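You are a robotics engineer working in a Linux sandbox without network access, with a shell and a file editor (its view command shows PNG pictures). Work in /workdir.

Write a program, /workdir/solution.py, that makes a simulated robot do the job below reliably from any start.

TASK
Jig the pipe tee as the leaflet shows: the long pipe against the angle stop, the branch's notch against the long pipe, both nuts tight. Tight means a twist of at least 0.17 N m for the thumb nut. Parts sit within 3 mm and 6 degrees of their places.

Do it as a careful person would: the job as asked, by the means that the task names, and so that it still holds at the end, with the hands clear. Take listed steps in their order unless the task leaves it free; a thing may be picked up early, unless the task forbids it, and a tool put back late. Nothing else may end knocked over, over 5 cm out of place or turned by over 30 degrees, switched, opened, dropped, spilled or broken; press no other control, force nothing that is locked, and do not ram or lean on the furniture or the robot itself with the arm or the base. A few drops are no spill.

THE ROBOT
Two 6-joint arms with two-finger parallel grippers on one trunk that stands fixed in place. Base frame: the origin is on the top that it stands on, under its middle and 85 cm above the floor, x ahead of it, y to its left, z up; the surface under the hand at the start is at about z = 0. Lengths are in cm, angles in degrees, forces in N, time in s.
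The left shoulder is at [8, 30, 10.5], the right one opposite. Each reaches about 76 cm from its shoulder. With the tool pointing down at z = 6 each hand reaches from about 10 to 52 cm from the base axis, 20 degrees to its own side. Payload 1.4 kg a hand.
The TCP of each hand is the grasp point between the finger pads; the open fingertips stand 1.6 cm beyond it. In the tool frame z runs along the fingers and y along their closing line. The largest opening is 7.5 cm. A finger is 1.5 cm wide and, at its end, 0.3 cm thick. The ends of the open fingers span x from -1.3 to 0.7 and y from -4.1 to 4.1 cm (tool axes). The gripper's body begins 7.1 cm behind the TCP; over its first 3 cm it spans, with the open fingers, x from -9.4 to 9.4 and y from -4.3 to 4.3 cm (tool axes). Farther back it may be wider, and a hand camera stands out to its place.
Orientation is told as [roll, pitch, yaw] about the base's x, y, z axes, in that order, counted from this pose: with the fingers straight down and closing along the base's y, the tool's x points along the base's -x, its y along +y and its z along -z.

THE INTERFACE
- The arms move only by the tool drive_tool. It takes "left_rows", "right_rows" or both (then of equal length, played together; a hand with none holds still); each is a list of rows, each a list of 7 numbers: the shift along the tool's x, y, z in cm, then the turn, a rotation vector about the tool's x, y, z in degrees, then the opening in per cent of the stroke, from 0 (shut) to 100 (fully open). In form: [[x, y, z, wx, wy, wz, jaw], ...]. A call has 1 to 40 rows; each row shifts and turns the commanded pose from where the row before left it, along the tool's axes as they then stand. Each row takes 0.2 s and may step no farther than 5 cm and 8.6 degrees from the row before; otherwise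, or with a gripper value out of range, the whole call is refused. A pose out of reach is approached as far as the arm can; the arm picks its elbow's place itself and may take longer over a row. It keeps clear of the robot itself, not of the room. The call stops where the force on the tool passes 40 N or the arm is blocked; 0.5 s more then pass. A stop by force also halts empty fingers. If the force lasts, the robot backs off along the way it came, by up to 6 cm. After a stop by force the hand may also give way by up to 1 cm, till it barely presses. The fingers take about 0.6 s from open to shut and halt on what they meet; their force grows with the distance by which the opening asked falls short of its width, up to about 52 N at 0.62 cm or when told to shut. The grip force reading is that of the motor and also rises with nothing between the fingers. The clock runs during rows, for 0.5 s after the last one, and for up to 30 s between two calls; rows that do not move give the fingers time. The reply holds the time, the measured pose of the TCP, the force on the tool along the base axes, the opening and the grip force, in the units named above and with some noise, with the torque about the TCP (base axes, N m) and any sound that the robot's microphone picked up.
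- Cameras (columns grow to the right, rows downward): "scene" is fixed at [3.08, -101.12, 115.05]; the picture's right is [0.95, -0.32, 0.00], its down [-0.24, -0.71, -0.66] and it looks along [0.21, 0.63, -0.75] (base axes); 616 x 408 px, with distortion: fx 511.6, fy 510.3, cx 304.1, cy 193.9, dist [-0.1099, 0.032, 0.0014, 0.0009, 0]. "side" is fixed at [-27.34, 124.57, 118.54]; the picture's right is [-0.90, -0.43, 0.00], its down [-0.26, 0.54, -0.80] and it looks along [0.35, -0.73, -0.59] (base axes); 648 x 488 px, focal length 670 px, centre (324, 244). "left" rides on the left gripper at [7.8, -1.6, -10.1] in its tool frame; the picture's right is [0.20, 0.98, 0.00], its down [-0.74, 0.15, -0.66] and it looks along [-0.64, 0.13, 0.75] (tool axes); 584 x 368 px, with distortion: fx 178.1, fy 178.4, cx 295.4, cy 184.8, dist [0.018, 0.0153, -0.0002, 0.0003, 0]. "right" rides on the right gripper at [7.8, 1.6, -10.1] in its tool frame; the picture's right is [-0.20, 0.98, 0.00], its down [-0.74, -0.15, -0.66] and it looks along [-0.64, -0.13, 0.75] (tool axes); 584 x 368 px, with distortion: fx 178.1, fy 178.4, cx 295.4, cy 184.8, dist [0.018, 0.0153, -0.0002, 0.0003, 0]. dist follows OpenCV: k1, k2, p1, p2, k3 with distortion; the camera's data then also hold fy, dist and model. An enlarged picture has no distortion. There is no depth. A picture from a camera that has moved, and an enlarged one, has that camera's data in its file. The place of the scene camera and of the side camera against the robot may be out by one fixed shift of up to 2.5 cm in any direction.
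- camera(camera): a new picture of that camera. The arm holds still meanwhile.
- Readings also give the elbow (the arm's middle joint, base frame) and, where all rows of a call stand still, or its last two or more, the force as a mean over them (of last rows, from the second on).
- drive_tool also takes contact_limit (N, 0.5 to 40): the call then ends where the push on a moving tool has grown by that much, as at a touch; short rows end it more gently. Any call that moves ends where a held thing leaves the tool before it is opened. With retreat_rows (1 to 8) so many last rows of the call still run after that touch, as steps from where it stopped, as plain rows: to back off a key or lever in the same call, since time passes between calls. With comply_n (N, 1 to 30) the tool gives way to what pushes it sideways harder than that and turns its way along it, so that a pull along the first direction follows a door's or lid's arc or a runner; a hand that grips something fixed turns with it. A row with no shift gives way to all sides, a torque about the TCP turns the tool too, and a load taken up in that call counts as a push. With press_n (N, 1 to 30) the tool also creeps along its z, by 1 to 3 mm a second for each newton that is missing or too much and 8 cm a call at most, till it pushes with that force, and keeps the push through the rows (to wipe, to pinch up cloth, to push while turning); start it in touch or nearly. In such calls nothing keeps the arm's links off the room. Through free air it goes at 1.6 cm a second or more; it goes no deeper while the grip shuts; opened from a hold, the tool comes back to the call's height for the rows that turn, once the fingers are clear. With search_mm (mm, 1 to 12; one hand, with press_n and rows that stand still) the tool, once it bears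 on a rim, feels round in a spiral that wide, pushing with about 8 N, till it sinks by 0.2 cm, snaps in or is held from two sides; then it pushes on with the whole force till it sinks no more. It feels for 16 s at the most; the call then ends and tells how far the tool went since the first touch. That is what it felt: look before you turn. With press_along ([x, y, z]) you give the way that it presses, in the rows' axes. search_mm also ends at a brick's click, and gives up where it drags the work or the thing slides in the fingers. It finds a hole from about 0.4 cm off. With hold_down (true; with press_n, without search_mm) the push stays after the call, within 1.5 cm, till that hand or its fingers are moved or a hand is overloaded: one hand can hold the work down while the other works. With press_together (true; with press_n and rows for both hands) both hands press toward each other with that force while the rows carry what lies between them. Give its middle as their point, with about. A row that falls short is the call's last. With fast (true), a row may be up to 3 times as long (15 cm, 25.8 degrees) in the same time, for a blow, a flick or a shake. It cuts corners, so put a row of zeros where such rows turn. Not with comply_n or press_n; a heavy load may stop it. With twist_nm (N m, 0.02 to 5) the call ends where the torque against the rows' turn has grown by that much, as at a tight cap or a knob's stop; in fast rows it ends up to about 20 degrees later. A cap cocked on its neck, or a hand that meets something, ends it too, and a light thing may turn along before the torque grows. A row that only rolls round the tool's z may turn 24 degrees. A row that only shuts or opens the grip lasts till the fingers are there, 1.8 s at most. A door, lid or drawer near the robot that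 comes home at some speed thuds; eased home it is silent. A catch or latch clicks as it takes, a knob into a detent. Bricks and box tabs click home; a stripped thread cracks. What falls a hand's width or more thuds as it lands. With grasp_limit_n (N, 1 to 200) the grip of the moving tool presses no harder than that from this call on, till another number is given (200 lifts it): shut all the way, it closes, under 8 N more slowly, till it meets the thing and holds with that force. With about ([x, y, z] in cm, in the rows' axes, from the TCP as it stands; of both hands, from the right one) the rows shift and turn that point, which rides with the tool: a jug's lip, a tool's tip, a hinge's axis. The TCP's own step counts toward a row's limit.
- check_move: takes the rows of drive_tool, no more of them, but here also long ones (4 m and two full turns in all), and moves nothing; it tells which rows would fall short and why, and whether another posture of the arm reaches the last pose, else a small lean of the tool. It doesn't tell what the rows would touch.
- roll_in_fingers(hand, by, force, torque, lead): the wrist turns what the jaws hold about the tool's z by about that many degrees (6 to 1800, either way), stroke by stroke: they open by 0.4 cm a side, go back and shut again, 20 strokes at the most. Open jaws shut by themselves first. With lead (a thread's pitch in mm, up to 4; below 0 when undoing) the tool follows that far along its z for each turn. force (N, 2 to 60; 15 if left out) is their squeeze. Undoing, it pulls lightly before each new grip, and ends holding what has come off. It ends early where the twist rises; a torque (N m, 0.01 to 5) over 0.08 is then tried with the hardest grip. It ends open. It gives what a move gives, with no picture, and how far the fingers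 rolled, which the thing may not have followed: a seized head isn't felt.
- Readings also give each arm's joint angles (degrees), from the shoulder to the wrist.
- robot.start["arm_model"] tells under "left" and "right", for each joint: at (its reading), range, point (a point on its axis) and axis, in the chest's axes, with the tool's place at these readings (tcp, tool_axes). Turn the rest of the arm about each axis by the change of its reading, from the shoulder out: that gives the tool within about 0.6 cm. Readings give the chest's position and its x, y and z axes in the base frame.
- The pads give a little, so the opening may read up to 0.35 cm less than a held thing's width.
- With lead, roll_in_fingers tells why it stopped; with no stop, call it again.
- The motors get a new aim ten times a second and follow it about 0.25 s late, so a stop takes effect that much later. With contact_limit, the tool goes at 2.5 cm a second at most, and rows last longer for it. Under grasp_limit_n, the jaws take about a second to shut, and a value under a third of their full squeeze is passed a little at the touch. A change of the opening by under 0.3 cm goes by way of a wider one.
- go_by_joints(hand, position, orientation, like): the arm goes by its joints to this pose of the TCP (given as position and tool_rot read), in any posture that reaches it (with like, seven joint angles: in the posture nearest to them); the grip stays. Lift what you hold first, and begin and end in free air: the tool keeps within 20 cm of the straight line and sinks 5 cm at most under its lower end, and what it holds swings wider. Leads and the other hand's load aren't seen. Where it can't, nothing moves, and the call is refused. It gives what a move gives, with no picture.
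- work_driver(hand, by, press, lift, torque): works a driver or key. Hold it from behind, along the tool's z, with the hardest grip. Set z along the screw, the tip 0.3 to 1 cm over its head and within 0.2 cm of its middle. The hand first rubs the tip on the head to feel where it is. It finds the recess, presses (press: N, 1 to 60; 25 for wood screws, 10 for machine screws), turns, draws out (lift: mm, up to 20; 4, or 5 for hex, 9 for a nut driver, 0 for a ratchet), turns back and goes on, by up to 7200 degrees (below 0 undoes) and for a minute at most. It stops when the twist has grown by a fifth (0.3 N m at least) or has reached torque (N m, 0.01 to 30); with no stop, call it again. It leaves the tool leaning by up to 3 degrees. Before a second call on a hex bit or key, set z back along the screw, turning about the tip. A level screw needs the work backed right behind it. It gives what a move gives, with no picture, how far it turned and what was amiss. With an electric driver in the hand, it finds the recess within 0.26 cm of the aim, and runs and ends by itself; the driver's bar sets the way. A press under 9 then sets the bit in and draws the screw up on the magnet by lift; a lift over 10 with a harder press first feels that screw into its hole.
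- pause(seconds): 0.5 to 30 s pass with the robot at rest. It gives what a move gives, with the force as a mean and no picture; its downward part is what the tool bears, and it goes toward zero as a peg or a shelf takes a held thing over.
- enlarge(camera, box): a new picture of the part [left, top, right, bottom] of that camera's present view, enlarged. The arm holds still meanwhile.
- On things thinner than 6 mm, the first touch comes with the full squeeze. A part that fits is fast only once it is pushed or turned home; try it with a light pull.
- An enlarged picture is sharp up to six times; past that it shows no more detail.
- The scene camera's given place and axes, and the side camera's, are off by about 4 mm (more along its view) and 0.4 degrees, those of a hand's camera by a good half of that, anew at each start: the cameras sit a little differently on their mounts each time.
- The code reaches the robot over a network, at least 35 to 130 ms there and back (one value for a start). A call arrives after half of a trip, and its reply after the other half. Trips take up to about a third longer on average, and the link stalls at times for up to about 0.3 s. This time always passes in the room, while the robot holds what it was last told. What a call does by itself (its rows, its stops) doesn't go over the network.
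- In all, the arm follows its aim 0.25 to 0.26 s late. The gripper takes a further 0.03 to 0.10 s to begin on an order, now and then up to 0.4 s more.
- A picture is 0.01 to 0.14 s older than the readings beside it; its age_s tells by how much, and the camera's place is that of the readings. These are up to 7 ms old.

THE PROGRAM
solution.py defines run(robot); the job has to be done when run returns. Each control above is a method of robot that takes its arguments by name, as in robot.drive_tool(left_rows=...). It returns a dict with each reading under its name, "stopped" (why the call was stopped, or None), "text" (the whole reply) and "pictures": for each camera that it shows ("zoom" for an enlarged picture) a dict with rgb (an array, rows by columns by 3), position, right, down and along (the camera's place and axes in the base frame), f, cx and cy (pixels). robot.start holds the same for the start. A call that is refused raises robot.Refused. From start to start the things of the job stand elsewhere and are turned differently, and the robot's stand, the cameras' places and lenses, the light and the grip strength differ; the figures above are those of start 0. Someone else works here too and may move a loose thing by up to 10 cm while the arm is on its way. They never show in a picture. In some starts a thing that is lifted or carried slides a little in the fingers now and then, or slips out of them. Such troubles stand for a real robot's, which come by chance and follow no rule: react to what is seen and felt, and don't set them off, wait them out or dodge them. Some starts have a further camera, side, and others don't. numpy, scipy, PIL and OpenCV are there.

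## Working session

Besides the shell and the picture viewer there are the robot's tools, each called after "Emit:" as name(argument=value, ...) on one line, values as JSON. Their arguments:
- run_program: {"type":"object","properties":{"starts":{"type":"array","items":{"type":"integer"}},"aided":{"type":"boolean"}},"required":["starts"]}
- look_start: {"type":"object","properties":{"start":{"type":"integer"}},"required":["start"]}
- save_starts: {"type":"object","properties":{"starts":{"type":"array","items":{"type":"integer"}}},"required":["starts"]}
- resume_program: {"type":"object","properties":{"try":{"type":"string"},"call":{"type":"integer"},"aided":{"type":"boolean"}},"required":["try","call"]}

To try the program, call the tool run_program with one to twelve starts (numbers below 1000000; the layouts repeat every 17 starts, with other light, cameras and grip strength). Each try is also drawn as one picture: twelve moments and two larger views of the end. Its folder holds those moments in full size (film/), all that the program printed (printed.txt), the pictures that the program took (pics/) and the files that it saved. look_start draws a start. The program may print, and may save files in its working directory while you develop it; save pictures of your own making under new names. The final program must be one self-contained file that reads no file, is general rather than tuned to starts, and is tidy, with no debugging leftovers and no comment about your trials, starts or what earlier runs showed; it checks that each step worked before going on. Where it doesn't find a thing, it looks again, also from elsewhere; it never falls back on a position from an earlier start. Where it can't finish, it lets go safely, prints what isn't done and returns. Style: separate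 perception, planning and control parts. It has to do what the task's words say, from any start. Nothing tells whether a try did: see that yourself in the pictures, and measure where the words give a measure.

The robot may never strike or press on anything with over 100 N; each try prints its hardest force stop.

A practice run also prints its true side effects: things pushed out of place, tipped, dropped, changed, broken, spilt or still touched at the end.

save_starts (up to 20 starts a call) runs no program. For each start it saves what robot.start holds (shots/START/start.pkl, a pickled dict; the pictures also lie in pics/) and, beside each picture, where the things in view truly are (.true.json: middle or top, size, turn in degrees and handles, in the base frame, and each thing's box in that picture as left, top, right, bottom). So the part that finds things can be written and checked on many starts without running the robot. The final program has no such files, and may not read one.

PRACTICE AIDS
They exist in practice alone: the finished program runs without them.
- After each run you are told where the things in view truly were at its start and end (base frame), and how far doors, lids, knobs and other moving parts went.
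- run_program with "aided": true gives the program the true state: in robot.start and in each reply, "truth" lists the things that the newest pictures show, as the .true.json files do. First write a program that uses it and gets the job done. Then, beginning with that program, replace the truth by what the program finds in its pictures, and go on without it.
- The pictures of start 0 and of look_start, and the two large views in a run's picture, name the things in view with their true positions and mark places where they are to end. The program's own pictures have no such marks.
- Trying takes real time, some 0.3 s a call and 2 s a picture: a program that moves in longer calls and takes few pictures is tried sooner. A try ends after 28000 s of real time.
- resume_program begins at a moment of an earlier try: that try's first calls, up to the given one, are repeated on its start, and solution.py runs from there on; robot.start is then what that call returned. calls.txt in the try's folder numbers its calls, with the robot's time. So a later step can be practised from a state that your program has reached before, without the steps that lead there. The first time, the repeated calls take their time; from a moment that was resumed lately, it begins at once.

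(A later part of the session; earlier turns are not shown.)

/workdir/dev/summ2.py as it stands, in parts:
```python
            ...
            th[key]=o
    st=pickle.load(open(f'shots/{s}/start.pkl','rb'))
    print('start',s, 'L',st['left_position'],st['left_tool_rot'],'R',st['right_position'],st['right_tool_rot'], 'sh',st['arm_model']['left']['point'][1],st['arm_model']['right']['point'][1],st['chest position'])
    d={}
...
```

View /workdir/dev/a.png

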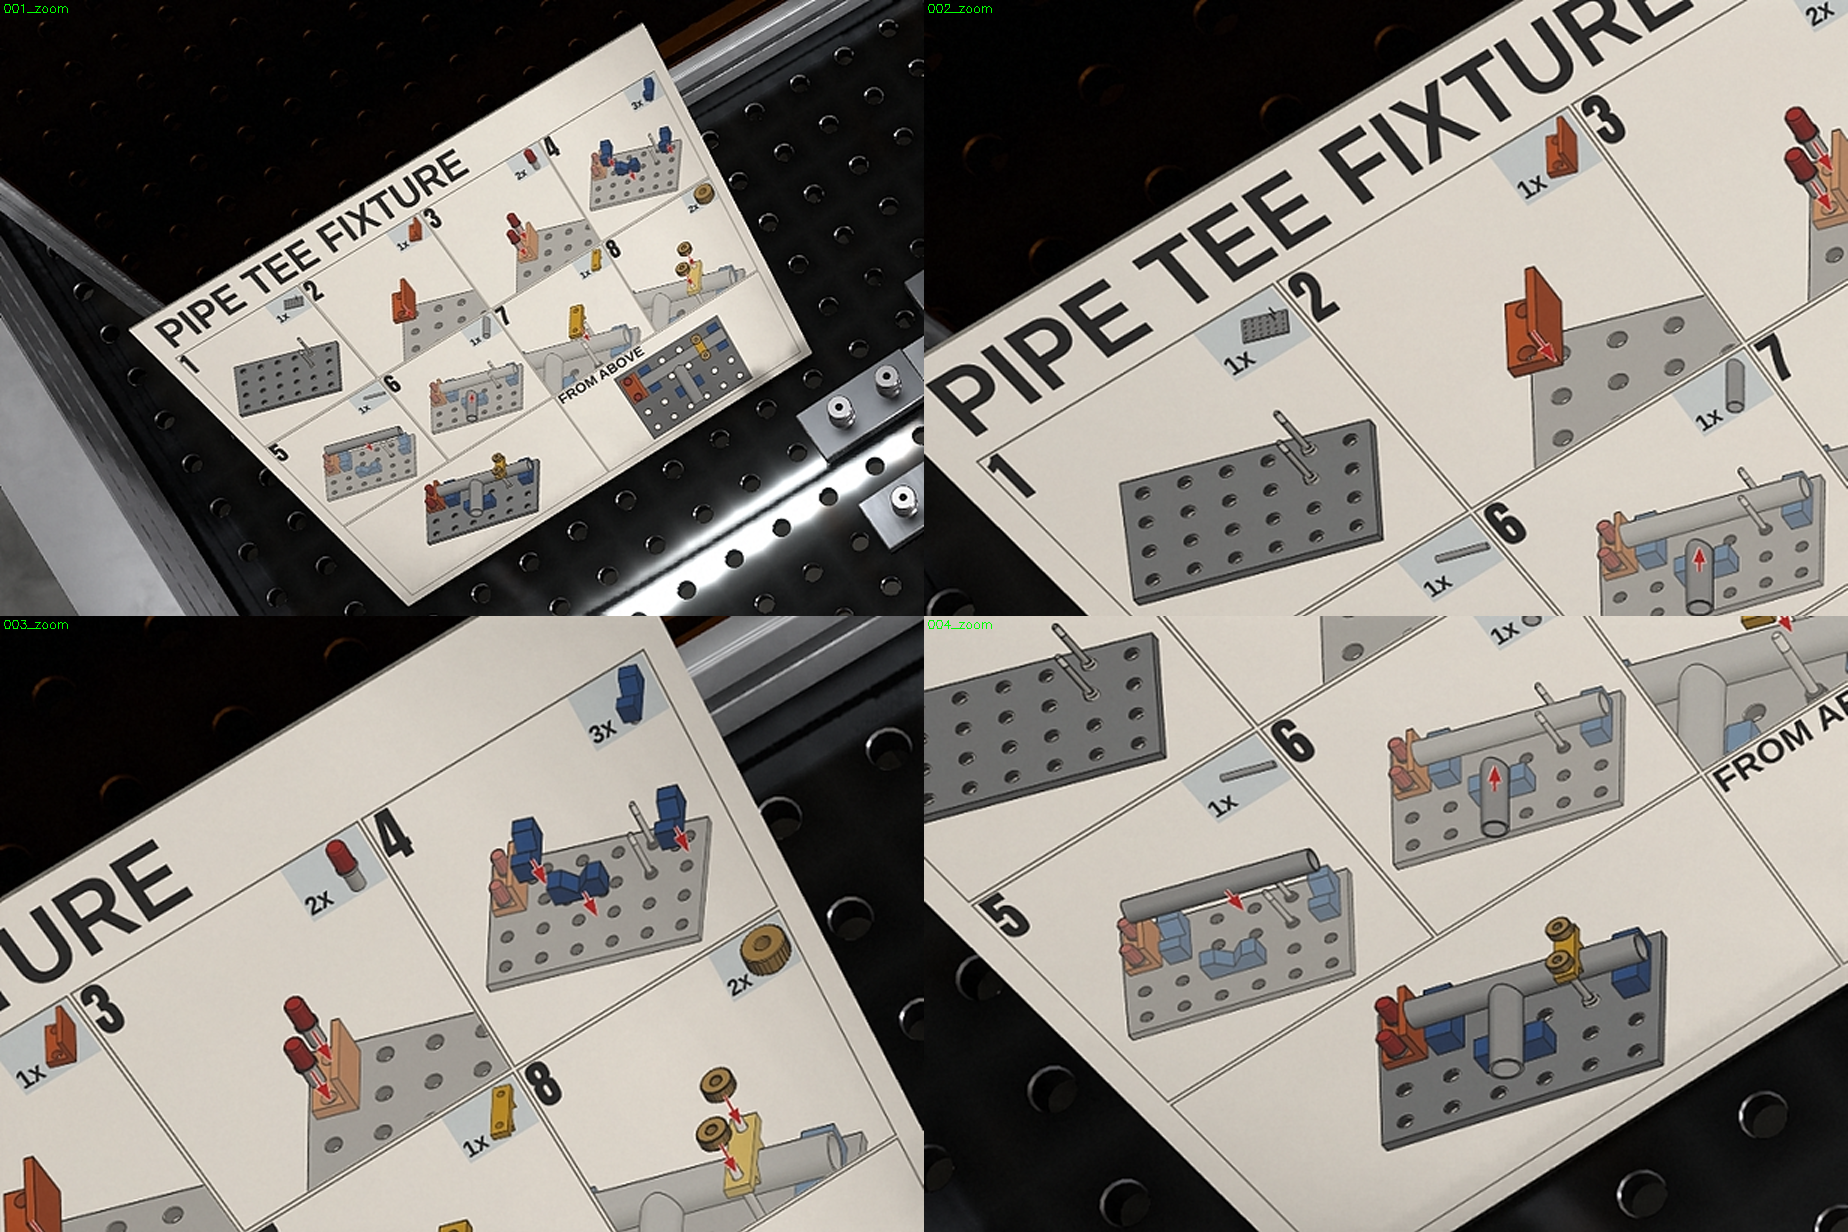

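View /workdir/dev/b.png

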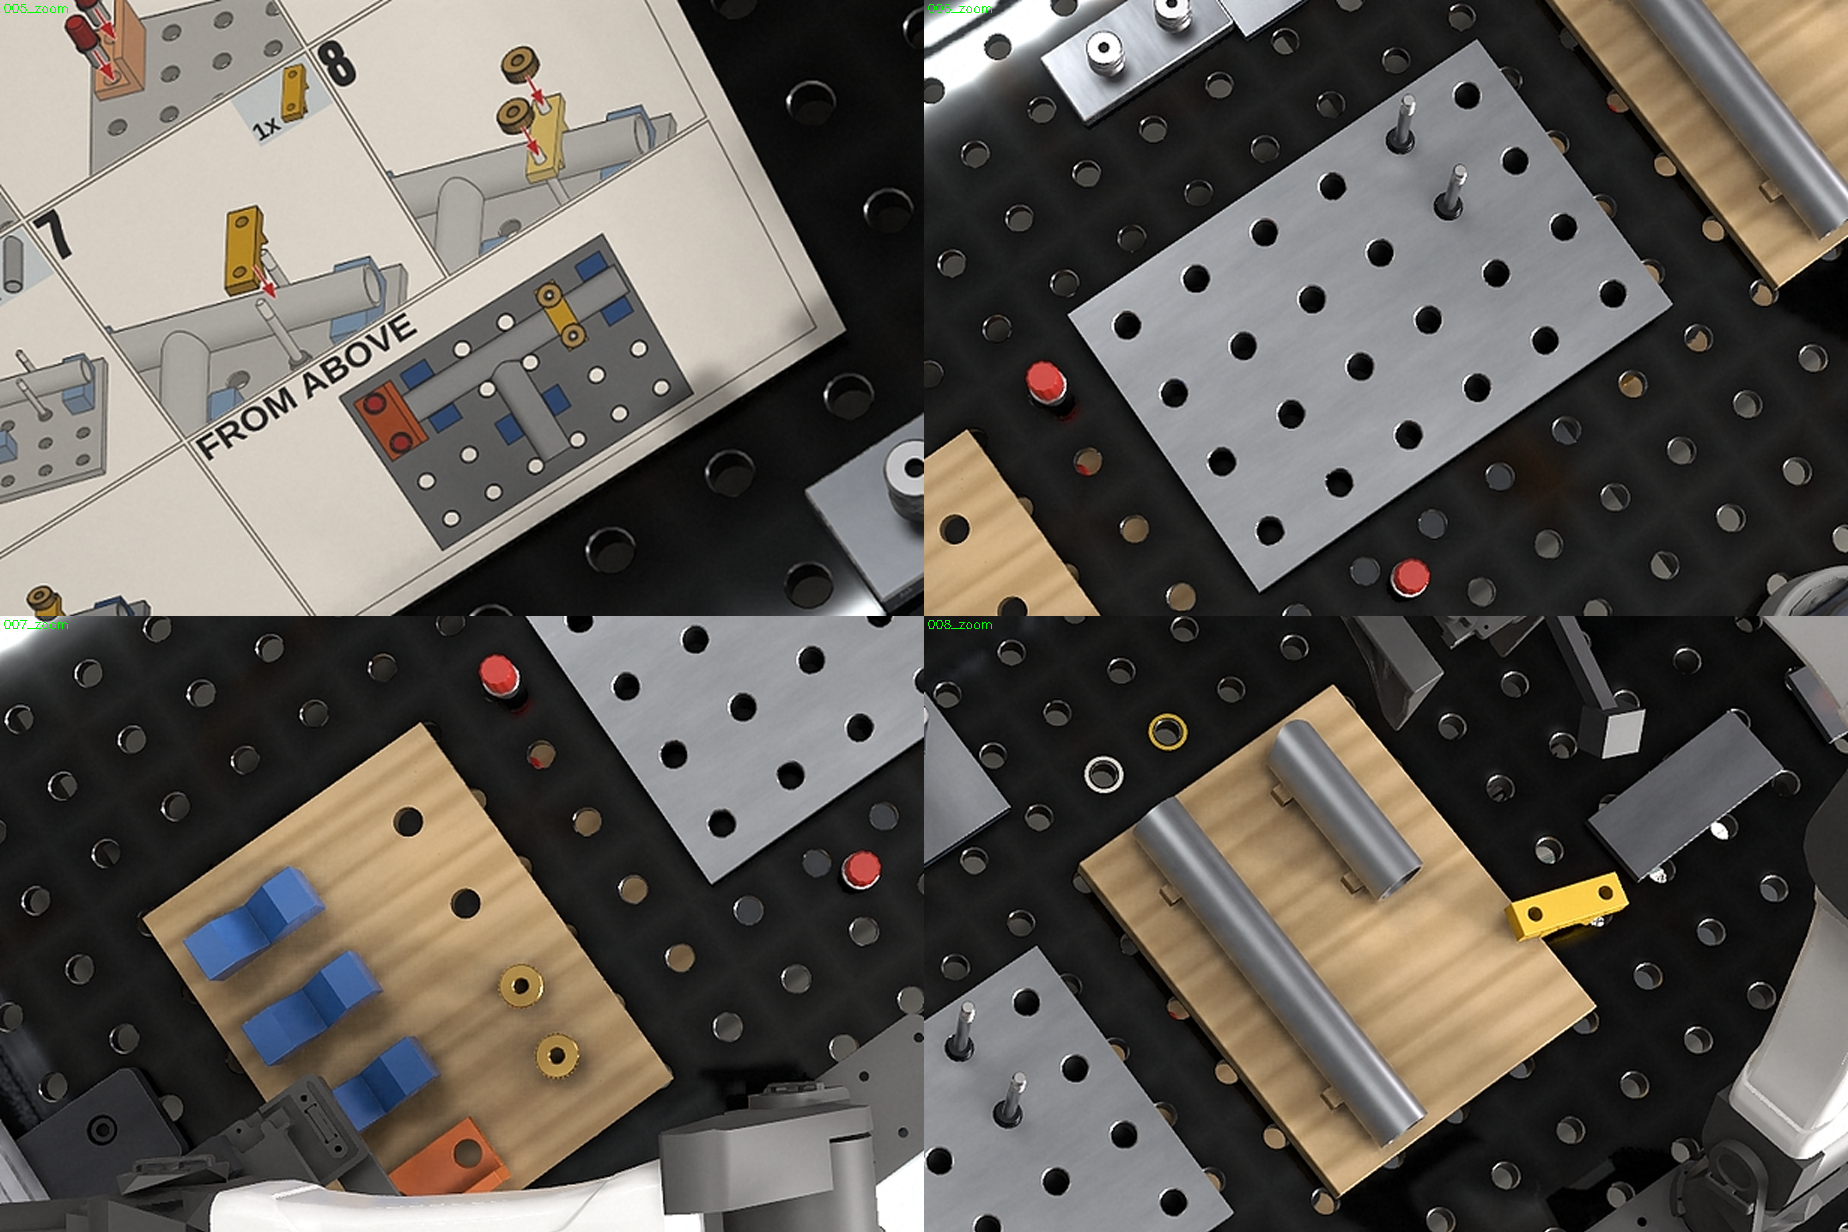

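```bash
cd /workdir; cat > dev/kin0.py <<'E'
import numpy as np, pickle
from scipy.spatial.transform import Rotation as Rot
R0=np.diag([-1.,1,-1])
def T_(R=None,p=None):
    T=np.eye(4)
    if R is not None: T[:3,:3]=R
    if p is not None: T[:3,3]=p
    return T
def rpyR(r): return Rot.from_euler('xyz',r,degrees=True).as_matrix()@R0
def Rrpy(R): return Rot.from_matrix(R@R0).as_euler('xyz',degrees=True)
def pose(r,h): return T_(rpyR(r[h+'_tool_rot']),r[h+'_position'])
def rows_between(A,B,jaw,step=2.0,ang=6.0):
    rv=Rot.from_matrix(A[:3,:3].T@B[:3,:3]).as_rotvec()
    d=B[:3,3]-A[:3,3]
    n=max(1,int(np.ceil(max(np.linalg.norm(d)/step,np.degrees(np.linalg.norm(rv))/ang))))
    out=[];R=A[:3,:3]
    for i in range(n):
        out.append([float(v) for v in list(R.T@d/n)+list(np.degrees(rv)/n)+[jaw]])
        R=R@Rot.from_rotvec(rv/n).as_matrix()
    return out
class Ex:
    def __init__(s,robot):
        s.r=robot; s.last=robot.start; s.log=[('start',{},robot.start)]
        s.cmd={h:pose(robot.start,h) for h in('left','right')}; s.jaw={'left':100,'right':100}
    def call(s,name,**k):
        r=getattr(s.r,name)(**k); s.log.append((name,k,r,{h:c.copy() for h,c in s.cmd.items()}))
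        if 'left_position' in r: s.last=r
        return r
    def go(s,h,p,rpy,verbose=True,step=2.0,**k):
        B=T_(rpyR(rpy),p); rows=rows_between(s.cmd[h],B,s.jaw[h],step); s.cmd[h]=B
        for i in range(0,len(rows),40): r=s.call('drive_tool',**{h+'_rows':rows[i:i+40]},**k)
        if verbose: s.show(h)
        return r
    def show(s,h,tag=''):
        r=s.last;P=pose(r,h);C=s.cmd[h]
        print(tag,h,'t',r['time_s'],'cmd',C[:3,3].round(2),'err',(P[:3,3]-C[:3,3]).round(2),np.degrees(Rot.from_matrix(P[:3,:3]@C[:3,:3].T).as_rotvec()).round(1),'F',r[h+'_contact_force'],'o',r[h+'_opening'],r['stopped'] or '')
    def grip(s,h,j,**k):
        s.jaw[h]=j; return s.call('drive_tool',**{h+'_rows':[[0,0,0,0,0,0,j]]},**k)
    def save(s,f): pickle.dump(s.log,open(f,'wb'))
E
cat > solution.py <<'E'
import sys,os,time; sys.path.insert(0,'/workdir/dev')
from kin0 import *
def run(robot):
    print(os.getcwd(), os.cpu_count(), [m for m in dir(robot)])
    e=Ex(robot); t0=time.time()
    r=e.go('left',[35,20,15],[0,0,0]); print(r['text'],list(r.get('pictures',{})),time.time()-t0)
    for i in range(2): e.grip('left',100); e.show('left','still')
    p=np.array([35,20,15.])
    for d in [[.1,0,0]]*6+[[-.1,0,0]]*8+[[0,.1,0]]*6+[[0,-.1,0]]*8+[[0,0,.1]]*6+[[0,0,-.1]]*8:
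        p=p+d; e.go('left',p,[0,0,0])
    print(time.time()-t0)
    r=e.call('camera',camera='left'); print(r['text'],time.time()-t0)
    r=e.call('check_move',left_rows=[[-20,0,0,0,0,0,100]]); print(r)
    r=e.call('go_by_joints',hand='left',position=[30,15,16],orientation=[0,0,-60]); print(r['text'])
    e.save('log.pkl')
E
```

```text
(no output)
```

Emit:
run_program(starts=[14])

```text
start 14: the program ran to its end; ended at 39 s after 48 calls; force stops 0; side effects: none; picture: runs/004_start14/film.png
truly, at the start (base frame, cm): vee block middle [41.0, 41.0, 3.0], turned -90.0 degrees; vee block middle [35.0, 41.0, 3.0], turned -90.0 degrees; vee block middle [29.0, 41.0, 3.0], turned -90.0 degrees; angle stop middle [22.6, 41.0, 4.4], turned -90.0 degrees; locking pin middle [34.6, 24.2, 2.8], turned -68.0 degrees; locking pin middle [18.4, 30.6, 2.8], turned -57.0 degrees; long pipe middle [29.2, -19.0, 3.3], turned -90.0 degrees; notched branch pipe middle [35.1, -28.5, 3.3], turned -90.0 degrees; bridge clamp middle [30.9, -35.2, 1.0], turned 180.0 degrees; thumb nut middle [27.3, 28.9, 2.9], turned -41.0 degrees; thumb nut middle [23.0, 30.5, 2.9], turned -90.0 degrees; tooling board middle [32.5, 36.5, 1.1], turned -90.0 degrees; pipe board middle [29.2, -24.1, 1.2], turned -90.0 degrees; gas nozzle middle [51.3, -47.8, 2.7], turned -30.0 degrees; steel test strip middle [28.0, -49.0, 0.3], turned -87.0 degrees; fixture plate middle [32.5, 6.0, 5.3], turned -90.0 degrees
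truly, at the end (base frame, cm): vee block middle [41.0, 41.0, 3.0], turned -90.0 degrees; vee block middle [35.0, 41.0, 3.0], turned -90.0 degrees; vee block middle [29.0, 41.0, 3.0], turned -90.0 degrees; angle stop middle [22.6, 41.0, 4.4], turned -90.0 degrees; locking pin middle [34.6, 24.2, 2.8], turned -68.0 degrees; locking pin middle [18.4, 30.6, 2.8], turned -57.0 degrees; long pipe middle [29.2, -19.0, 3.3], turned -90.0 degrees; notched branch pipe middle [35.1, -28.5, 3.3], turned -90.0 degrees; bridge clamp middle [30.9, -35.2, 1.0], turned 180.0 degrees; thumb nut middle [27.3, 28.9, 2.9], turned -41.0 degrees; thumb nut middle [23.0, 30.5, 2.9], turned -90.0 degrees; fixture plate middle [32.5, 6.0, 5.3], turned -90.0 degrees; pipe board middle [29.2, -24.1, 1.2], turned -90.0 degrees; gas nozzle middle [51.3, -47.8, 2.7], turned -30.0 degrees; steel test strip middle [28.0, -49.0, 0.3], turned -87.0 degrees; tooling board middle [32.5, 36.5, 1.1], turned -90.0 degrees
-1.1] o 7.51 
 left t 28.4 cmd [34.8 19.8 15.3] err [ 0.01 -0.03 -0.04] [-0.3  0.  -0.1] F [-1.4, 0.5, -0.8] o 7.51 
 left t 29.2 cmd [34.8 19.8 15.4] err [ 0.04 -0.11 -0.04] [-0.3 -0.1 -0.2] F [-1.6, 0.4, 0.1] o 7.51 
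 left t 30.0 cmd [34.8 19.8 15.5] err [ 0.   -0.07 -0.01] [-0.3 -0.1 -0.1] F [-2.1, 0.4, -1.3] o 7.51 
 left t 30.8 cmd [34.8 19.8 15.6] err [ 0.07 -0.14  0.02] [-0.3 -0.2 -0.2] F [-1.3, 0.5, -1.1] o 7.51 
 left t 31.6 cmd [34.8 19.8 15.5] err [-0.05 -0.06 -0.06] [-0.2  0.2 -0.1] F [-0.2, 0.2, -0.3] o 7.51 
 left t 32.4 cmd [34.8 19.8 15.4] err [-0.05 -0.07  0.05] [-0.2  0.2 -0.1] F [0.5, -0.6, 0.4] o 7.51 
 left t 33.2 cmd [34.8 19.8 15.3] err [-0.1  -0.09  0.09] [-0.2  0.2 -0.2] F [2.5, -0.7, 0.7] o 7.51 
 left t 34.0 cmd [34.8 19.8 15.2] err [-0.04 -0.04  0.07] [-0.2  0.2 -0.1] F [0.5, 0.4, 0.3] o 7.51 
 left t 34.9 cmd [34.8 19.8 15.1] err [-0.03 -0.03  0.13] [-0.2  0.2 -0.1] F [0.3, 0.3, 0.9] o 7.51 
 left t 35.7 cmd [34.8 19.8 15. ] err [-0.05 -0.06  0.07] [-0.2  0.2 -0.1] F [0.4, -0.1, 0.7] o 7.51 
 left t 36.5 cmd [34.8 19.8 14.9] err [-0.12 -0.07 -0.03] [-0.2  0.4 -0.2] F [1.0, -0.4, 0.4] o 7.51 
 left t 37.3 cmd [34.8 19.8 14.8] err [-0.07 -0.04 -0.07] [-0.2  0.3 -0.1] F [0.8, 0.1, 0.5] o 7.51 
39.19222545623779
taken 40.6050169467926
{'stopped': None, 'text': 'left hand would fall short: row 1 (row 1: joint 4 at its end (1 is at the shoulder); short by 14.9 cm and 0.0 degrees; no clear posture reaches the last pose from here; it does with the tool turned by [0.0, -30.0, 0.0] degrees about the base axes)', 'left hand would fall short': 'row 1 (row 1: joint 4 at its end (1 is at the shoulder); short by 14.9 cm and 0.0 degrees; no clear posture reaches the last pose from here; it does with the tool turned by [0.0, -30.0, 0.0] degrees about the base axes)', 'pictures': {}}
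time_s: 38.5
left_position: [30.06, 14.89, 15.97]
left_tool_rot: [-0.1, 0.0, -59.8]
left_contact_force: [-0.2, 1.3, 0.0]
left_moment: [-0.02, 0.0, 0.02]
left_opening: 7.51
left_gripper_force: 0.1
left_joint angles: [35.7, 11.9, 0.0, 83.6, 84.6, 89.9, -24.1]
left_elbow: [12.01, 25.71, 36.3]
right_position: [39.86, -29.75, 13.14]
right_tool_rot: [0.3, -0.2, -0.2]
right_contact_force: [1.3, 0.5, 0.2]
right_moment: [0.01, -0.02, 0.0]
right_opening: 7.51
right_gripper_force: 0.0
right_joint angles: [0.2, 24.8, 0.0, 72.8, 82.1, 89.8, 0.4]
right_elbow: [19.11, -29.9, 34.51]
chest position: [-0.0, 0.01, 10.49]
chest axes: [[1.0, 0.0, 0.0], [0.0, 1.0, 0.0], [0.0, 0.0, 1.0]]
```

```bash
cd /workdir; cut -c1-260 runs/004_start14/printed.txt | head -58; ls runs/004_start14 runs/004_start14/pics | head -30; head -5 runs/004_start14/calls.txt | cut -c1-200
```

```text
/workdir/runs/004_start14 2 ['Refused', '__class__', '__delattr__', '__dict__', '__dir__', '__doc__', '__eq__', '__firstlineno__', '__format__', '__ge__', '__getattr__', '__getattribute__', '__getstate__', '__gt__', '__hash__', '__init__', '__init_subclass__',
 left t 1.8 cmd [35. 20. 15.] err [ 0.13 -0.09 -0.25] [-0.2  0.2 -0.2] F [0.5, -0.1, -1.4] o 7.51 
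time_s: 1.8
left_position: [35.13, 19.91, 14.75]
left_tool_rot: [-0.2, 0.2, -0.2]
left_contact_force: [0.5, -0.1, -1.4]
left_moment: [-0.01, -0.01, 0.02]
left_opening: 7.51
left_gripper_force: 0.1
left_joint angles: [16.6, 17.7, 0.0, 78.9, 83.5, 89.7, 16.4]
left_elbow: [15.59, 27.11, 35.71]
right_position: [39.86, -29.74, 13.13]
right_tool_rot: [0.3, -0.2, -0.2]
right_contact_force: [-0.8, 0.8, 0.5]
right_moment: [0.0, 0.0, 0.03]
right_opening: 7.51
right_gripper_force: 0.1
right_joint angles: [0.2, 24.8, 0.0, 72.8, 82.1, 89.7, 0.4]
right_elbow: [19.11, -29.9, 34.51]
left joints allow a turn about the tool's z of: [140.0, -100.0]
chest position: [-0.0, 0.01, 10.49]
chest axes: [[1.0, 0.0, 0.0], [0.0, 1.0, 0.0], [0.0, 0.0, 1.0]] [] 1.6206068992614746
still left t 2.6 cmd [35. 20. 15.] err [ 0.13 -0.09 -0.25] [-0.3  0.2 -0.2] F [-0.3, -0.1, -0.5] o 7.51 
still left t 3.4 cmd [35. 20. 15.] err [ 0.14 -0.09 -0.24] [-0.3  0.2 -0.2] F [0.3, 0.4, -1.1] o 7.51 
 left t 4.2 cmd [35.1 20.  15. ] err [ 0.04 -0.09 -0.24] [-0.3  0.2 -0.2] F [0.8, -0.1, -0.6] o 7.51 
 left t 5.0 cmd [35.2 20.  15. ] err [ 0.01 -0.07 -0.1 ] [-0.3  0.  -0.2] F [0.0, 0.3, -0.4] o 7.51 
 left t 5.8 cmd [35.3 20.  15. ] err [-0.03 -0.11 -0.08] [-0.3  0.  -0.2] F [-1.6, 0.7, -0.7] o 7.51 
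 left t 6.6 cmd [35.4 20.  15. ] err [ 0.01 -0.11 -0.05] [-0.3 -0.1 -0.1] F [0.4, 0.3, 0.1] o 7.51 
 left t 7.4 cmd [35.5 20.  15. ] err [-0.04 -0.09 -0.03] [-0.3 -0.1 -0.1] F [-0.8, 0.8, -0.8] o 7.51 
 left t 8.2 cmd [35.6 20.  15. ] err [ 0.03 -0.12 -0.01] [-0.3 -0.1 -0.1] F [-1.1, 0.6, -0.8] o 7.51 
 left t 9.1 cmd [35.5 20.  15. ] err [ 0.11 -0.07 -0.01] [-0.3 -0.1 -0. ] F [0.8, -0.2, 0.2] o 7.51 
 left t 9.9 cmd [35.4 20.  15. ] err [ 0.09 -0.08 -0.07] [-0.3  0.1  0. ] F [0.9, -0.1, -0.3] o 7.51 
 left t 10.7 cmd [35.3 20.  15. ] err [ 0.12 -0.13 -0.04] [-0.3  0.1 -0.1] F [0.6, -0.7, -0.2] o 7.51 
 left t 11.5 cmd [35.2 20.  15. ] err [ 0.04 -0.04 -0.05] [-0.2  0.2 -0.1] F [1.6, -0.4, 0.0] o 7.51 
 left t 12.3 cmd [35.1 20.  15. ] err [ 0.03 -0.09 -0.01] [-0.3  0.2 -0.2] F [2.0, 0.5, 0.5] o 7.51 
 left t 13.1 cmd [35. 20. 15.] err [-0.03 -0.06 -0.03] [-0.2  0.3 -0.2] F [2.3, -0.2, 1.3] o 7.51 
 left t 13.9 cmd [34.9 20.  15. ] err [-0.1  -0.04 -0.06] [-0.2  0.4 -0.2] F [-0.5, 0.8, -0.6] o 7.51 
 left t 14.7 cmd [34.8 20.  15. ] err [-0.03 -0.08 -0.01] [-0.2  0.3 -0.2] F [1.1, 0.6, 0.0] o 7.51 
 left t 15.5 cmd [34.8 20.1 15. ] err [-0.03 -0.11 -0.04] [-0.2  0.3 -0.1] F [1.0, -0.1, -0.2] o 7.51 
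 left t 16.3 cmd [34.8 20.2 15. ] err [ 0.02 -0.13 -0.02] [-0.2  0.3  0. ] F [1.5, 0.9, 0.1] o 7.51 
 left t 17.1 cmd [34.8 20.3 15. ] err [-0.13 -0.16 -0.05] [-0.2  0.3  0.1] F [0.9, -0.4, 1.1] o 7.51 
 left t 17.9 cmd [34.8 20.4 15. ] err [-0.09 -0.18 -0.05] [-0.2  0.3  0.2] F [2.1, -0.2, 0.5] o 7.51 
 left t 18.7 cmd [34.8 20.5 15. ] err [-0.06 -0.16 -0.03] [-0.2  0.3  0.2] F [0.6, -0.6, -0.6] o 7.51 
 left t 19.6 cmd [34.8 20.6 15. ] err [-0.09 -0.1  -0.03] [-0.2  0.3  0.2] F [1.5, -1.0, 1.0] o 7.51 
 left t 20.4 cmd [34.8 20.5 15. ] err [-0.1  -0.   -0.04] [-0.2  0.3  0.2] F [1.4, -0.3, 0.5] o 7.51 
 left t 21.2 cmd [34.8 20.4 15. ] err [-0.14 -0.01 -0.08] [-0.2  0.4  0. ] F [0.4, 1.0, 0.2] o 7.51 
 left t 22.0 cmd [34.8 20.3 15. ] err [-0.16  0.02 -0.09] [-0.2  0.4 -0.1] F [0.0, 0.9, -1.2] o 7.51 
 left t 22.8 cmd [34.8 20.2 15. ] err [-0.16  0.06 -0.09] [-0.2  0.4 -0.1] F [-0.9, 0.9, -0.6] o 7.51 
 left t 23.6 cmd [34.8 20.1 15. ] err [-0.06 -0.02  0.05] [-0.3  0.  -0.2] F [-1.8, -0.4, -0.1] o 7.51 
 left t 24.4 cmd [34.8 20.  15. ] err [-0.02 -0.03  0.07] [-0.3  0.  -0.2] F [-1.1, 1.5, -0.5] o 7.51 
 left t 25.2 cmd [34.8 19.9 15. ] err [-0.02  0.04  0.06] [-0.3 -0.1 -0.2] F [0.5, 0.4, 0.8] o 7.51 
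 left t 26.0 cmd [34.8 19.8 15. ] err [-0.06 -0.01  0.02] [-0.3  0.1 -0.2] F [-0.7, 0.4, -0.4] o 7.51 
 left t 26.8 cmd [34.8 19.8 15.1] err [-0.06 -0.01 -0.08] [-0.3  0.1 -0.2] F [-1.5, 0.6, -0.2] o 7.51 
 left t 27.6 cmd [34.8 19.8 15.2] err [ 0.04 -0.07 -0.01] [-0.3 -0.1 -0.1] F [-2.1, 0.4, -1.1] o 7.51 
 left t 28.4 cmd [34.8 19.8 15.3] err [ 0.01 -0.03 -0.04] [-0.3  0.  -0.1] F [-1.4, 0.5, -0.8] o 7.51 
 left t 29.2 cmd [34.8 19.8 15.4] err [ 0.04 -0.11 -0.04] [-0.3 -0.1 -0.2] F [-1.6, 0.4, 0.1] o 7.51 
 left t 30.0 cmd [34.8 19.8 15.5] err [ 0.   -0.07 -0.01] [-0.3 -0.1 -0.1] F [-2.1, 0.4, -1.3] o 7.51 
 left t 30.8 cmd [34.8 19.8 15.6] err [ 0.07 -0.14  0.02] [-0.3 -0.2 -0.2] F [-1.3, 0.5, -1.1] o 7.51 
runs/004_start14:
calls.txt
film
film.png
log.pkl
pics
printed.txt
solution.py

runs/004_start14/pics:
000_left.json
000_left.png
000_right.json
000_right.png
000_scene.json
000_scene.png
000_side.json
000_side.png
052_left.json
052_left.png
1 1.8 s drive_tool
2 2.6 s drive_tool
3 3.4 s drive_tool
4 4.2 s drive_tool
5 5.0 s drive_tool
```

```bash
mkdir -p /workdir/src; cd /workdir; cat > src/a_geometry.py <<'E'
"""Jig a pipe tee on a fixture plate with two arms.

The file has four parts: geometry and models, perception, planning, control.
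Lengths are in cm and angles in radians unless a name or comment says degrees.
"""
import heapq
import itertools

import cv2
import numpy as np
from scipy import ndimage
from scipy.optimize import least_squares
from scipy.spatial.transform import Rotation

HANDS = ("left", "right")
X, Y, Z = np.eye(3)
DEG = np.pi / 180
TOOL_DOWN = np.diag([-1.0, 1.0, -1.0])


# ============================================================================
# Geometry
# ============================================================================

def unit(v):
    v = np.asarray(v, float)
    return v / np.maximum(np.linalg.norm(v, axis=-1, keepdims=True), 1e-12)


def rot(vector):
    """Rotation matrix of a rotation vector."""
    return cv2.Rodrigues(np.asarray(vector, float).reshape(3))[0]


def rotvec(matrix):
    return Rotation.from_matrix(matrix[:3, :3]).as_rotvec()


def frame(rotation=None, position=None):
    pose = np.eye(4)
    if rotation is not None:
        pose[:3, :3] = rotation
    if position is not None:
        pose[:3, 3] = position
    return pose


def shift(x=0.0, y=0.0, z=0.0):
    return frame(None, (x, y, z))


def spin(axis, degrees):
    return frame(rot(np.asarray(axis) * degrees * DEG))


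def inverse(pose):
    return frame(pose[:3, :3].T, -pose[:3, :3].T @ pose[:3, 3])


def apply(pose, points):
    return np.asarray(points, float) @ pose[:3, :3].T + pose[:3, 3]


def moved(pose, offset):
    """The pose, shifted along the axes of its parent frame."""
    return frame(pose[:3, :3], pose[:3, 3] + offset)


def nudge(pose, twist):
    """The pose, shifted by twist[:3] and turned about its own origin by twist[3:] (parent axes)."""
    return frame(rot(twist[3:]) @ pose[:3, :3], pose[:3, 3] + twist[:3])


def difference(goal, pose):
    """The twist that nudges pose onto goal."""
    return np.r_[goal[:3, 3] - pose[:3, 3], rotvec(goal[:3, :3] @ pose[:3, :3].T)]


def gap(a, b):
    """Distance (cm) and angle (degrees) between two poses."""
    twist = difference(a, b)
    return np.linalg.norm(twist[:3]), np.linalg.norm(twist[3:]) / DEG


def turn_between(a, b):
    """The smallest rotation that takes direction a to direction b."""
    a, b = unit(a), unit(b)
    axis = np.cross(a, b)
    if np.linalg.norm(axis) < 1e-9:
        axis = np.cross(a, X if abs(a[0]) < 0.9 else Y)
    return rot(unit(axis) * np.arccos(np.clip(a @ b, -1, 1)))


def rotations(axis, angles):
    """Rotation matrices about one axis for an array of angles."""
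    k = np.cross(np.eye(3), axis)
    angles = np.asarray(angles)[..., None, None]
    return np.eye(3) + np.sin(angles) * k + (1 - np.cos(angles)) * (k @ k)


def angle_about(axis, a, b):
    """The turn about axis that takes a towards b."""
    return np.arctan2(np.cross(a, b) @ axis, np.sum(a * b, -1) - (a @ axis) * (b @ axis))


def reading_pose(reply, hand):
    turn = Rotation.from_euler("xyz", reply[hand + "_tool_rot"], degrees=True).as_matrix()
    return frame(turn @ TOOL_DOWN, reply[hand + "_position"])


class Kinematics:
    """One arm: a yaw joint, three parallel pitch joints and a two-joint wrist."""

    def __init__(self, model, chest):
        self.used = [i for i, (low, high) in enumerate(model["range"]) if high > low]
        self.zero = np.radians(model["at"])[self.used]
        self.limits = np.radians(model["range"])[self.used]
        self.points = np.array(model["point"], float)[self.used] + chest
        self.axes = unit(np.array(model["axis"], float)[self.used])
        turn = Rotation.from_matrix(np.array(model["tool_axes"], float).T).as_matrix()
        self.tool = frame(turn, np.array(model["tcp"]) + chest)
        along = np.linalg.lstsq(np.c_[self.axes[4], -self.axes[5]], self.points[5] - self.points[4], rcond=None)[0]
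        self.wrist = self.points[4] + along[0] * self.axes[4]
        self.base = self.points[0] * [1, 1, 0]

    def joints(self, reply, hand):
        return np.radians(reply[hand + "_joint angles"])[self.used]

    def links(self, q):
        """The displacement of each link from the model's reference posture."""
        pose, out = np.eye(4), []
        for point, axis, angle in zip(self.points, self.axes, q - self.zero):
            turn = rot(axis * angle)
            pose = pose @ frame(turn, point - turn @ point)
            out.append(pose)
        return out

    def forward(self, q):
        return self.links(q)[-1] @ self.tool

    def jacobian(self, q):
        """Twist of the TCP (base axes) for each joint."""
        links = self.links(q)
        tcp = (links[-1] @ self.tool)[:3, 3]
        axes = np.array([link[:3, :3] @ axis for link, axis in zip(links, self.axes)])
        points = np.array([apply(link, point) for link, point in zip(links, self.points)])
        return np.r_[np.cross(axes, tcp - points).T, axes.T]

    def solve(self, poses):
        """Joint angles for an array of poses, and each one's distance (degrees) from the joint limits."""
        p, a = self.points, self.axes
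        move = np.asarray(poses) @ inverse(self.tool)
        wrist = move[..., :3, :3] @ self.wrist + move[..., :3, 3]
        yaw = angle_about(a[0], self.wrist - p[0], wrist - p[0])
        back = rotations(a[0], -yaw)
        wrist = np.einsum("...ij,...j->...i", back, wrist - p[0]) + p[0]
        turn = back @ move[..., :3, :3]
        roll_axis = turn @ a[5]
        sine, cosine = a[1] @ np.cross(a[4], a[5]), a[1] @ a[5]
        side = np.sign(sine) * (np.arcsin(np.clip(roll_axis @ a[1], -1, 1)) - np.arctan2(cosine, abs(sine)))
        side_turn = rotations(a[4], side)
        pitch = angle_about(a[1], side_turn @ a[5], roll_axis)
        pitch_turn = rotations(a[1], pitch)
        rest = np.swapaxes(pitch_turn @ side_turn, -1, -2) @ turn
        roll = angle_about(a[5], a[4], rest @ a[4])
        reach = wrist - pitch_turn @ (self.wrist - p[3]) - p[1]
        upper, fore = p[2] - p[1], p[3] - p[2]
        l1, l2, span = np.linalg.norm(upper), np.linalg.norm(fore), np.linalg.norm(reach, axis=-1)
        bend_cosine = (span ** 2 - l1 ** 2 - l2 ** 2) / (2 * l1 * l2)
        bend = angle_about(a[1], upper, fore)
        elbow = np.sign(bend) * np.arccos(np.clip(bend_cosine, -1, 1)) - bend
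        shoulder = angle_about(a[1], upper + rotations(a[1], elbow) @ fore, reach)
        change = np.stack([yaw, shoulder, elbow, pitch - shoulder - elbow, side, roll], -1)
        middle = self.limits.mean(1)
        q = (self.zero + change - middle + np.pi) % (2 * np.pi) - np.pi + middle
        margin = np.minimum(q - self.limits[:, 0], self.limits[:, 1] - q).min(-1) / DEG
        return q, np.where(np.abs(bend_cosine) < 0.97, margin, -90.0)
E
cat > dev/t_ik.py <<'E'
import sys;sys.path[:0]=['/workdir/src','/workdir/dev']
from a_geometry import *
import pickle
for s in (0,1,10):
  st=pickle.load(open(f'shots/{s}/start.pkl','rb'))
  for h in HANDS:
    K=Kinematics(st['arm_model'][h],np.array(st['chest position']))
    rng=np.random.default_rng(0)
    q=K.zero+rng.uniform(-.5,.5,(200,6))
    P=np.array([K.forward(x) for x in q]); q2,m=K.solve(P)
    print(s,h,np.abs(q2-q)[m>-80].max(0).round(4),gap(K.tool,reading_pose(st,h)), apply(inverse(K.tool),K.wrist).round(2))
log=pickle.load(open('runs/004_start14/log.pkl','rb'))
st=log[0][2];K=Kinematics(st['arm_model']['left'],np.array(st['chest position']))
r=log[-1][2];print(difference(K.forward(K.joints(r,'left')),reading_pose(r,'left')))
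# reach table
for z in (4,8,12,16,20,25):
  row=[]
  for tilt in (0,10,20,30,45):
    rr=np.arange(5,70,.5);P=np.array([frame(rot(Y*-tilt*DEG)@TOOL_DOWN,(6+r,30,z)) for r in rr]);q,m=K.solve(P);ok=rr[m>1]
    P=np.array([frame(rot(Y*-tilt*DEG)@rot(Z*np.pi/2)@TOOL_DOWN,(6+r,30,z)) for r in rr]);q,m=K.solve(P);ok2=rr[m>1]
    row.append((tilt,(ok.min(),ok.max()) if len(ok) else None,(ok2.min(),ok2.max()) if len(ok2) else None))
  print(z,str(row).replace('np.float64',''))
E
python3 dev/t_ik.py
```

```text
0 left [0.0001 0.     0.0001 0.     0.     0.0001] (np.float64(0.014142135623733162), np.float64(0.050048207091046945)) [ -4.41  -0.   -16.63]
0 right [0.0001 0.     0.     0.     0.0001 0.0001] (np.float64(0.022360679774996627), np.float64(0.035341683533310256)) [-4.400e+00 -1.000e-02 -1.663e+01]
1 left [0.0001 0.0001 0.0001 0.0001 0.0001 0.0001] (np.float64(0.024494897427833437), np.float64(0.06530169316679986)) [ -4.4    0.   -16.62]
1 right [0.     0.0002 0.0004 0.0002 0.     0.    ] (np.float64(0.029999999999996994), np.float64(0.04196617818958256)) [ -4.39  -0.   -16.63]
10 left [0.0001 0.0001 0.0002 0.0001 0.0001 0.0001] (np.float64(0.019999999999999574), np.float64(0.05395173937608845)) [-4.400e+00  1.000e-02 -1.663e+01]
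10 right [0.     0.0001 0.0001 0.0001 0.     0.    ] (np.float64(0.01999999999999602), np.float64(0.037906577641151344)) [ -4.4   -0.   -16.63]
[ 8.59561318e-04  1.49244152e-02 -4.32951034e-02  4.99382571e-04
  8.07685515e-04  6.08696194e-05]
4 [(0, ((5.0), (45.0)), ((5.0), (49.5))), (10, ((5.0), (49.5)), ((5.0), (54.0))), (20, ((5.0), (54.0)), ((5.0), (58.5))), (30, ((5.0), (58.5)), ((6.5), (63.0))), (45, ((12.0), (65.0)), ((5.0), (68.5)))]
8 [(0, ((5.0), (42.5)), ((5.0), (46.5))), (10, ((5.0), (48.0)), ((5.5), (52.5))), (20, ((5.0), (52.5)), ((7.0), (57.0))), (30, ((5.0), (57.0)), ((9.0), (61.5))), (45, ((9.0), (63.5)), ((11.5), (67.5)))]
12 [(0, ((6.5), (38.5)), ((10.0), (42.5))), (10, ((5.5), (45.5)), ((8.5), (50.0))), (20, ((5.0), (50.0)), ((8.5), (55.0))), (30, ((5.0), (55.0)), ((10.0), (59.5))), (45, ((9.0), (62.0)), ((12.5), (66.5)))]
16 [(0, ((13.5), (31.0)), ((17.5), (35.0))), (10, ((9.5), (41.0)), ((12.5), (46.0))), (20, ((7.5), (47.5)), ((11.0), (52.5))), (30, ((6.0), (52.5)), ((11.0), (57.5))), (45, ((9.0), (60.0)), ((13.0), (64.5)))]
20 [(0, None, None), (10, ((17.0), (33.5)), ((19.5), (39.5))), (20, ((11.5), (44.0)), ((14.0), (49.5))), (30, ((8.5), (49.5)), ((12.5), (55.0))), (45, ((9.0), (57.5)), ((13.5), (62.5)))]
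25 [(0, None, None), (10, None, None), (20, ((22.0), (33.5)), ((21.5), (42.0))), (30, ((13.5), (45.0)), ((16.0), (50.5))), (45, ((9.0), (53.5)), ((14.5), (59.0)))]
```

```bash
cd /workdir; cat > solution.py <<'E'
import sys,os,time; sys.path[:0]=['/workdir/dev','/workdir/src']
from kin0 import *
from a_geometry import Kinematics,rot,frame,DEG,X,Y,Z,TOOL_DOWN
def tp(K,p,tilt,roll,side=0):
    az=np.arctan2(p[1]-K.base[1],p[0]-K.base[0])
    R=rot(Z*az)@rot(Y*-tilt*DEG)@rot(X*side*DEG)@rot(Z*roll*DEG)@TOOL_DOWN
    return frame(R,p)
def run(robot):
    e=Ex(robot); st=robot.start
    K={h:Kinematics(st['arm_model'][h],np.array(st['chest position'])) for h in('left','right')}
    def go(h,p,tilt,roll,side=0,pic=True):
        P=tp(K[h],p,tilt,roll,side);q,m=K[h].solve(P)
        if m<1: print('skip',h,p,tilt,roll,m); return False
        e.go(h,p,Rrpy(P[:3,:3]),step=4)
        if pic: e.call('camera',camera=h)
        return True
    def zoom(h,pt,rad):
        c=[l for l in e.log if l[0]=='camera'][-1][2]['pictures'][h]
        d=np.array(pt)-c['position'];z=d@c['along'];u=c['cx']+c['f']*(d@c['right'])/z;v=c['cy']+c['f']*(d@c['down'])/z
        r=c['f']*rad/z
        b=[int(max(0,u-r*1.58)),int(max(0,v-r)),int(min(584,u+r*1.58)),int(min(368,v+r))]
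        try: e.call('enlarge',camera=h,box=b)
        except robot.Refused as x: print(x)
    h='left'
    go(h,[34,39,13],10,0); zoom(h,[32,41,3],7)
    go(h,[27,39,12],0,0); zoom(h,[24,41,3],6)
    go(h,[27,40,12],0,-90); zoom(h,[25,41,3],6)
    go(h,[33,36,12],0,90); zoom(h,[35,41,3],6)
    go(h,[27,28,11],0,0); zoom(h,[26,29.5,3],3.5); zoom(h,[34.6,24.2,3],4.5)
    go(h,[22,41,13],35,0);zoom(h,[24,41,3],6)
    for p,t,r,s in [([33,14,13],10,0,0),([30,12,10],0,0,0),([30,12,10],0,60,0),([30,12,10],0,100,0),([30,12,10],0,-60,0),([30,12,10],0,-100,0),([36,10,12],20,0,0),([36,10,12],20,0,20),([36,10,12],20,0,-20),([36,8,18],35,0,0),([24,10,14],0,0,0),([24,0,16],20,0,0),([36,-2,16],30,0,0),([36,-2,16],30,50,0),([38,18,8],0,0,0),([25,20,8],0,-70,0),([30,12,10],0,0,0)]:
        go(h,p,t,r,s)
    go(h,[30,30,14],0,0,pic=False)
    h='right'
    go(h,[30,-33,10],0,0); zoom(h,[31,-35.2,1],5)
    go(h,[30,-35,10],0,-90); zoom(h,[31,-35.2,1],5)
    go(h,[40,-28,10],0,80); zoom(h,[39,-28.5,3],4)
    go(h,[36,-26,10],0,0); zoom(h,[36,-28.5,3],7)
    for p,t,r,s in [([30,-10,14],10,0,0),([33,-2,15],15,0,0),([36,-2,14],15,60,0),([36,-2,14],15,-60,0),([26,0,10],0,0,0),([26,0,10],0,-80,0),([26,0,10],0,80,0),([30,8,14],30,0,0),([27,-6,9],15,0,20),([27,-6,9],15,0,-20)]:
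        if go(h,p,t,r,s) and p==[27,-6,9]: zoom(h,[37.5,-1.5,6],6)
    go(h,[30,-30,14],0,0,pic=False)
    for c in('scene','side'): e.call('camera',camera=c)
    e.save('log.pkl')
E
```

```text
(no output)
```

Emit:
run_program(starts=[14])

```text
start 14: the program ran to its end; ended at 99 s after 91 calls; force stops 0; side effects: none; picture: runs/005_start14/film.png
truly, at the start (base frame, cm): vee block middle [41.0, 41.0, 3.0], turned -90.0 degrees; vee block middle [35.0, 41.0, 3.0], turned -90.0 degrees; vee block middle [29.0, 41.0, 3.0], turned -90.0 degrees; angle stop middle [22.6, 41.0, 4.4], turned -90.0 degrees; locking pin middle [34.6, 24.2, 2.8], turned -68.0 degrees; locking pin middle [18.4, 30.6, 2.8], turned -57.0 degrees; long pipe middle [29.2, -19.0, 3.3], turned -90.0 degrees; notched branch pipe middle [35.1, -28.5, 3.3], turned -90.0 degrees; bridge clamp middle [30.9, -35.2, 1.0], turned 180.0 degrees; thumb nut middle [27.3, 28.9, 2.9], turned -41.0 degrees; thumb nut middle [23.0, 30.5, 2.9], turned -90.0 degrees; tooling board middle [32.5, 36.5, 1.1], turned -90.0 degrees; pipe board middle [29.2, -24.1, 1.2], turned -90.0 degrees; gas nozzle middle [51.3, -47.8, 2.7], turned -30.0 degrees; steel test strip middle [28.0, -49.0, 0.3], turned -87.0 degrees; fixture plate middle [32.5, 6.0, 5.3], turned -90.0 degrees
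truly, at the end (base frame, cm): vee block middle [41.0, 41.0, 3.0], turned -90.0 degrees; vee block middle [35.0, 41.0, 3.0], turned -90.0 degrees; vee block middle [29.0, 41.0, 3.0], turned -90.0 degrees; angle stop middle [22.6, 41.0, 4.4], turned -90.0 degrees; locking pin middle [34.6, 24.2, 2.8], turned -68.0 degrees; locking pin middle [18.4, 30.6, 2.8], turned -57.0 degrees; long pipe middle [29.2, -19.0, 3.3], turned -90.0 degrees; notched branch pipe middle [35.1, -28.5, 3.3], turned -90.0 degrees; bridge clamp middle [30.9, -35.2, 1.0], turned 180.0 degrees; thumb nut middle [27.3, 28.9, 2.9], turned -41.0 degrees; thumb nut middle [23.0, 30.5, 2.9], turned -90.0 degrees; tooling board middle [32.5, 36.5, 1.1], turned -90.0 degrees; pipe board middle [29.2, -24.1, 1.2], turned -90.0 degrees; hollow metal block middle [59.2, -5.9, 5.6], turned -90.0 degrees; fixture plate middle [32.5, 6.0, 5.3], turned -90.0 degrees; steel base plate middle [59.4, -5.8, 0.4], turned -90.0 degrees
truly, parts that move: emergency stop knob slides from 0 (shut) to 7 (open) mm: 0 at the start, 0 to 0 on the way, 0 at the end
, 0.3] o 7.51 
 left t 49.5 cmd [24. 10. 14.] err [ 0.1   0.15 -0.13] [ 0.1 -0.3  0. ] F [0.3, 1.1, -0.7] o 7.51 
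 left t 51.0 cmd [24.  0. 16.] err [-0.11  0.21 -0.1 ] [0.3 0.2 0. ] F [0.3, -1.1, 0.4] o 7.51 
 left t 52.6 cmd [36. -2. 16.] err [-0.1   0.14 -0.28] [ 0.3  0.1 -0. ] F [-2.1, 1.3, -1.2] o 7.51 
 left t 55.1 cmd [36. -2. 16.] err [ 0.08  0.12 -0.14] [ 0.5 -0.3 -0.2] F [2.3, -2.1, -0.6] o 7.51 
 left t 57.2 cmd [38. 18.  8.] err [-0.02 -0.17 -0.12] [-0.4 -0.1  0.5] F [-2.0, 0.8, -1.2] o 7.51 
 left t 60.5 cmd [25. 20.  8.] err [ 0.16 -0.08 -0.04] [-0.1 -0.1  0.4] F [1.3, -1.2, 0.2] o 7.51 
 left t 63.4 cmd [30. 12. 10.] err [ 0.09 -0.05 -0.04] [ 0.1 -0.3 -0.3] F [-0.5, 1.5, 0.1] o 7.51 
 left t 65.5 cmd [30. 30. 14.] err [ 0.14  0.13 -0.01] [ 0.2 -0.1  0.4] F [-0.4, 0.2, -0.5] o 7.51 
 right t 66.7 cmd [ 30. -33.  10.] err [-0.01  0.04 -0.18] [ 0.2  0.3 -0.4] F [1.1, 0.2, 0.0] o 7.51 
 right t 70.7 cmd [ 30. -35.  10.] err [0.08 0.   0.  ] [-0.1 -0.2  0.3] F [1.0, -0.5, 0.3] o 7.51 
 right t 72.9 cmd [ 40. -28.  10.] err [-8.12 -5.79 -0.07] [ -0.2  -0.4 142.3] F [-0.7, 0.8, -0.6] o 7.51 
 right t 73.9 cmd [ 36. -26.  10.] err [-4.15 -7.9  -0.08] [   0.3   -0.  -142.6] F [0.8, 0.1, -1.0] o 7.51 
 right t 75.9 cmd [ 30. -10.  14.] err [ 15.4  -32.47  -0.38] [   1.6    0.8 -144.6] F [-3.3, 1.0, -2.2] o 7.51 
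 right t 76.9 cmd [33. -2. 15.] err [ 12.65 -42.26  -1.39] [   4.5    5.2 -149.5] F [-2.7, 0.8, -1.7] o 7.51 
 right t 79.7 cmd [36. -2. 14.] err [  7.05 -43.81  -1.71] [   4.4    5.  -149.6] F [-1.3, 0.0, -1.0] o 7.51 
 right t 83.8 cmd [36. -2. 14.] err [  7.03 -43.94  -1.67] [  -1.8    7.9 -125.5] F [1.9, -0.4, 1.3] o 7.51 
 right t 86.6 cmd [26.  0. 10.] err [ 22.26 -40.68  -0.4 ] [  -0.9    1.5 -145.9] F [1.4, 0.3, -0.1] o 7.51 
 right t 89.2 cmd [26.  0. 10.] err [ 22.1  -40.78  -0.71] [  -0.6    2.7 -113.5] F [2.0, -1.5, 0.8] o 7.51 
 right t 92.0 cmd [26.  0. 10.] err [ 22.13 -40.7   -0.66] [  1.7  -1.  142.2] F [1.6, -0.7, 0.7] o 7.51 
 right t 93.5 cmd [30.  8. 14.] err [ 16.31 -49.46  -4.1 ] [   6.4   35.3 -152.6] F [2.8, -0.3, 0.3] o 7.51 
 right t 95.0 cmd [27. -6.  9.] err [ 16.45 -20.65   2.54] [   6.1   34.6 -152.9] F [1.8, -1.1, 0.5] o 7.51 
-187 is not a number from 0 to 368
 right t 97.0 cmd [27. -6.  9.] err [ 16.45 -20.7    2.54] [  26.5   23.4 -152.3] F [-1.2, -0.5, -1.7] o 7.51 
-119 is not a number from 0 to 368
 right t 98.4 cmd [ 30. -30.  14.] err [ 9.57  7.92 -0.28] [   6.6   18.9 -117.8] F [1.6, -0.7, 0.9] o 7.51
```

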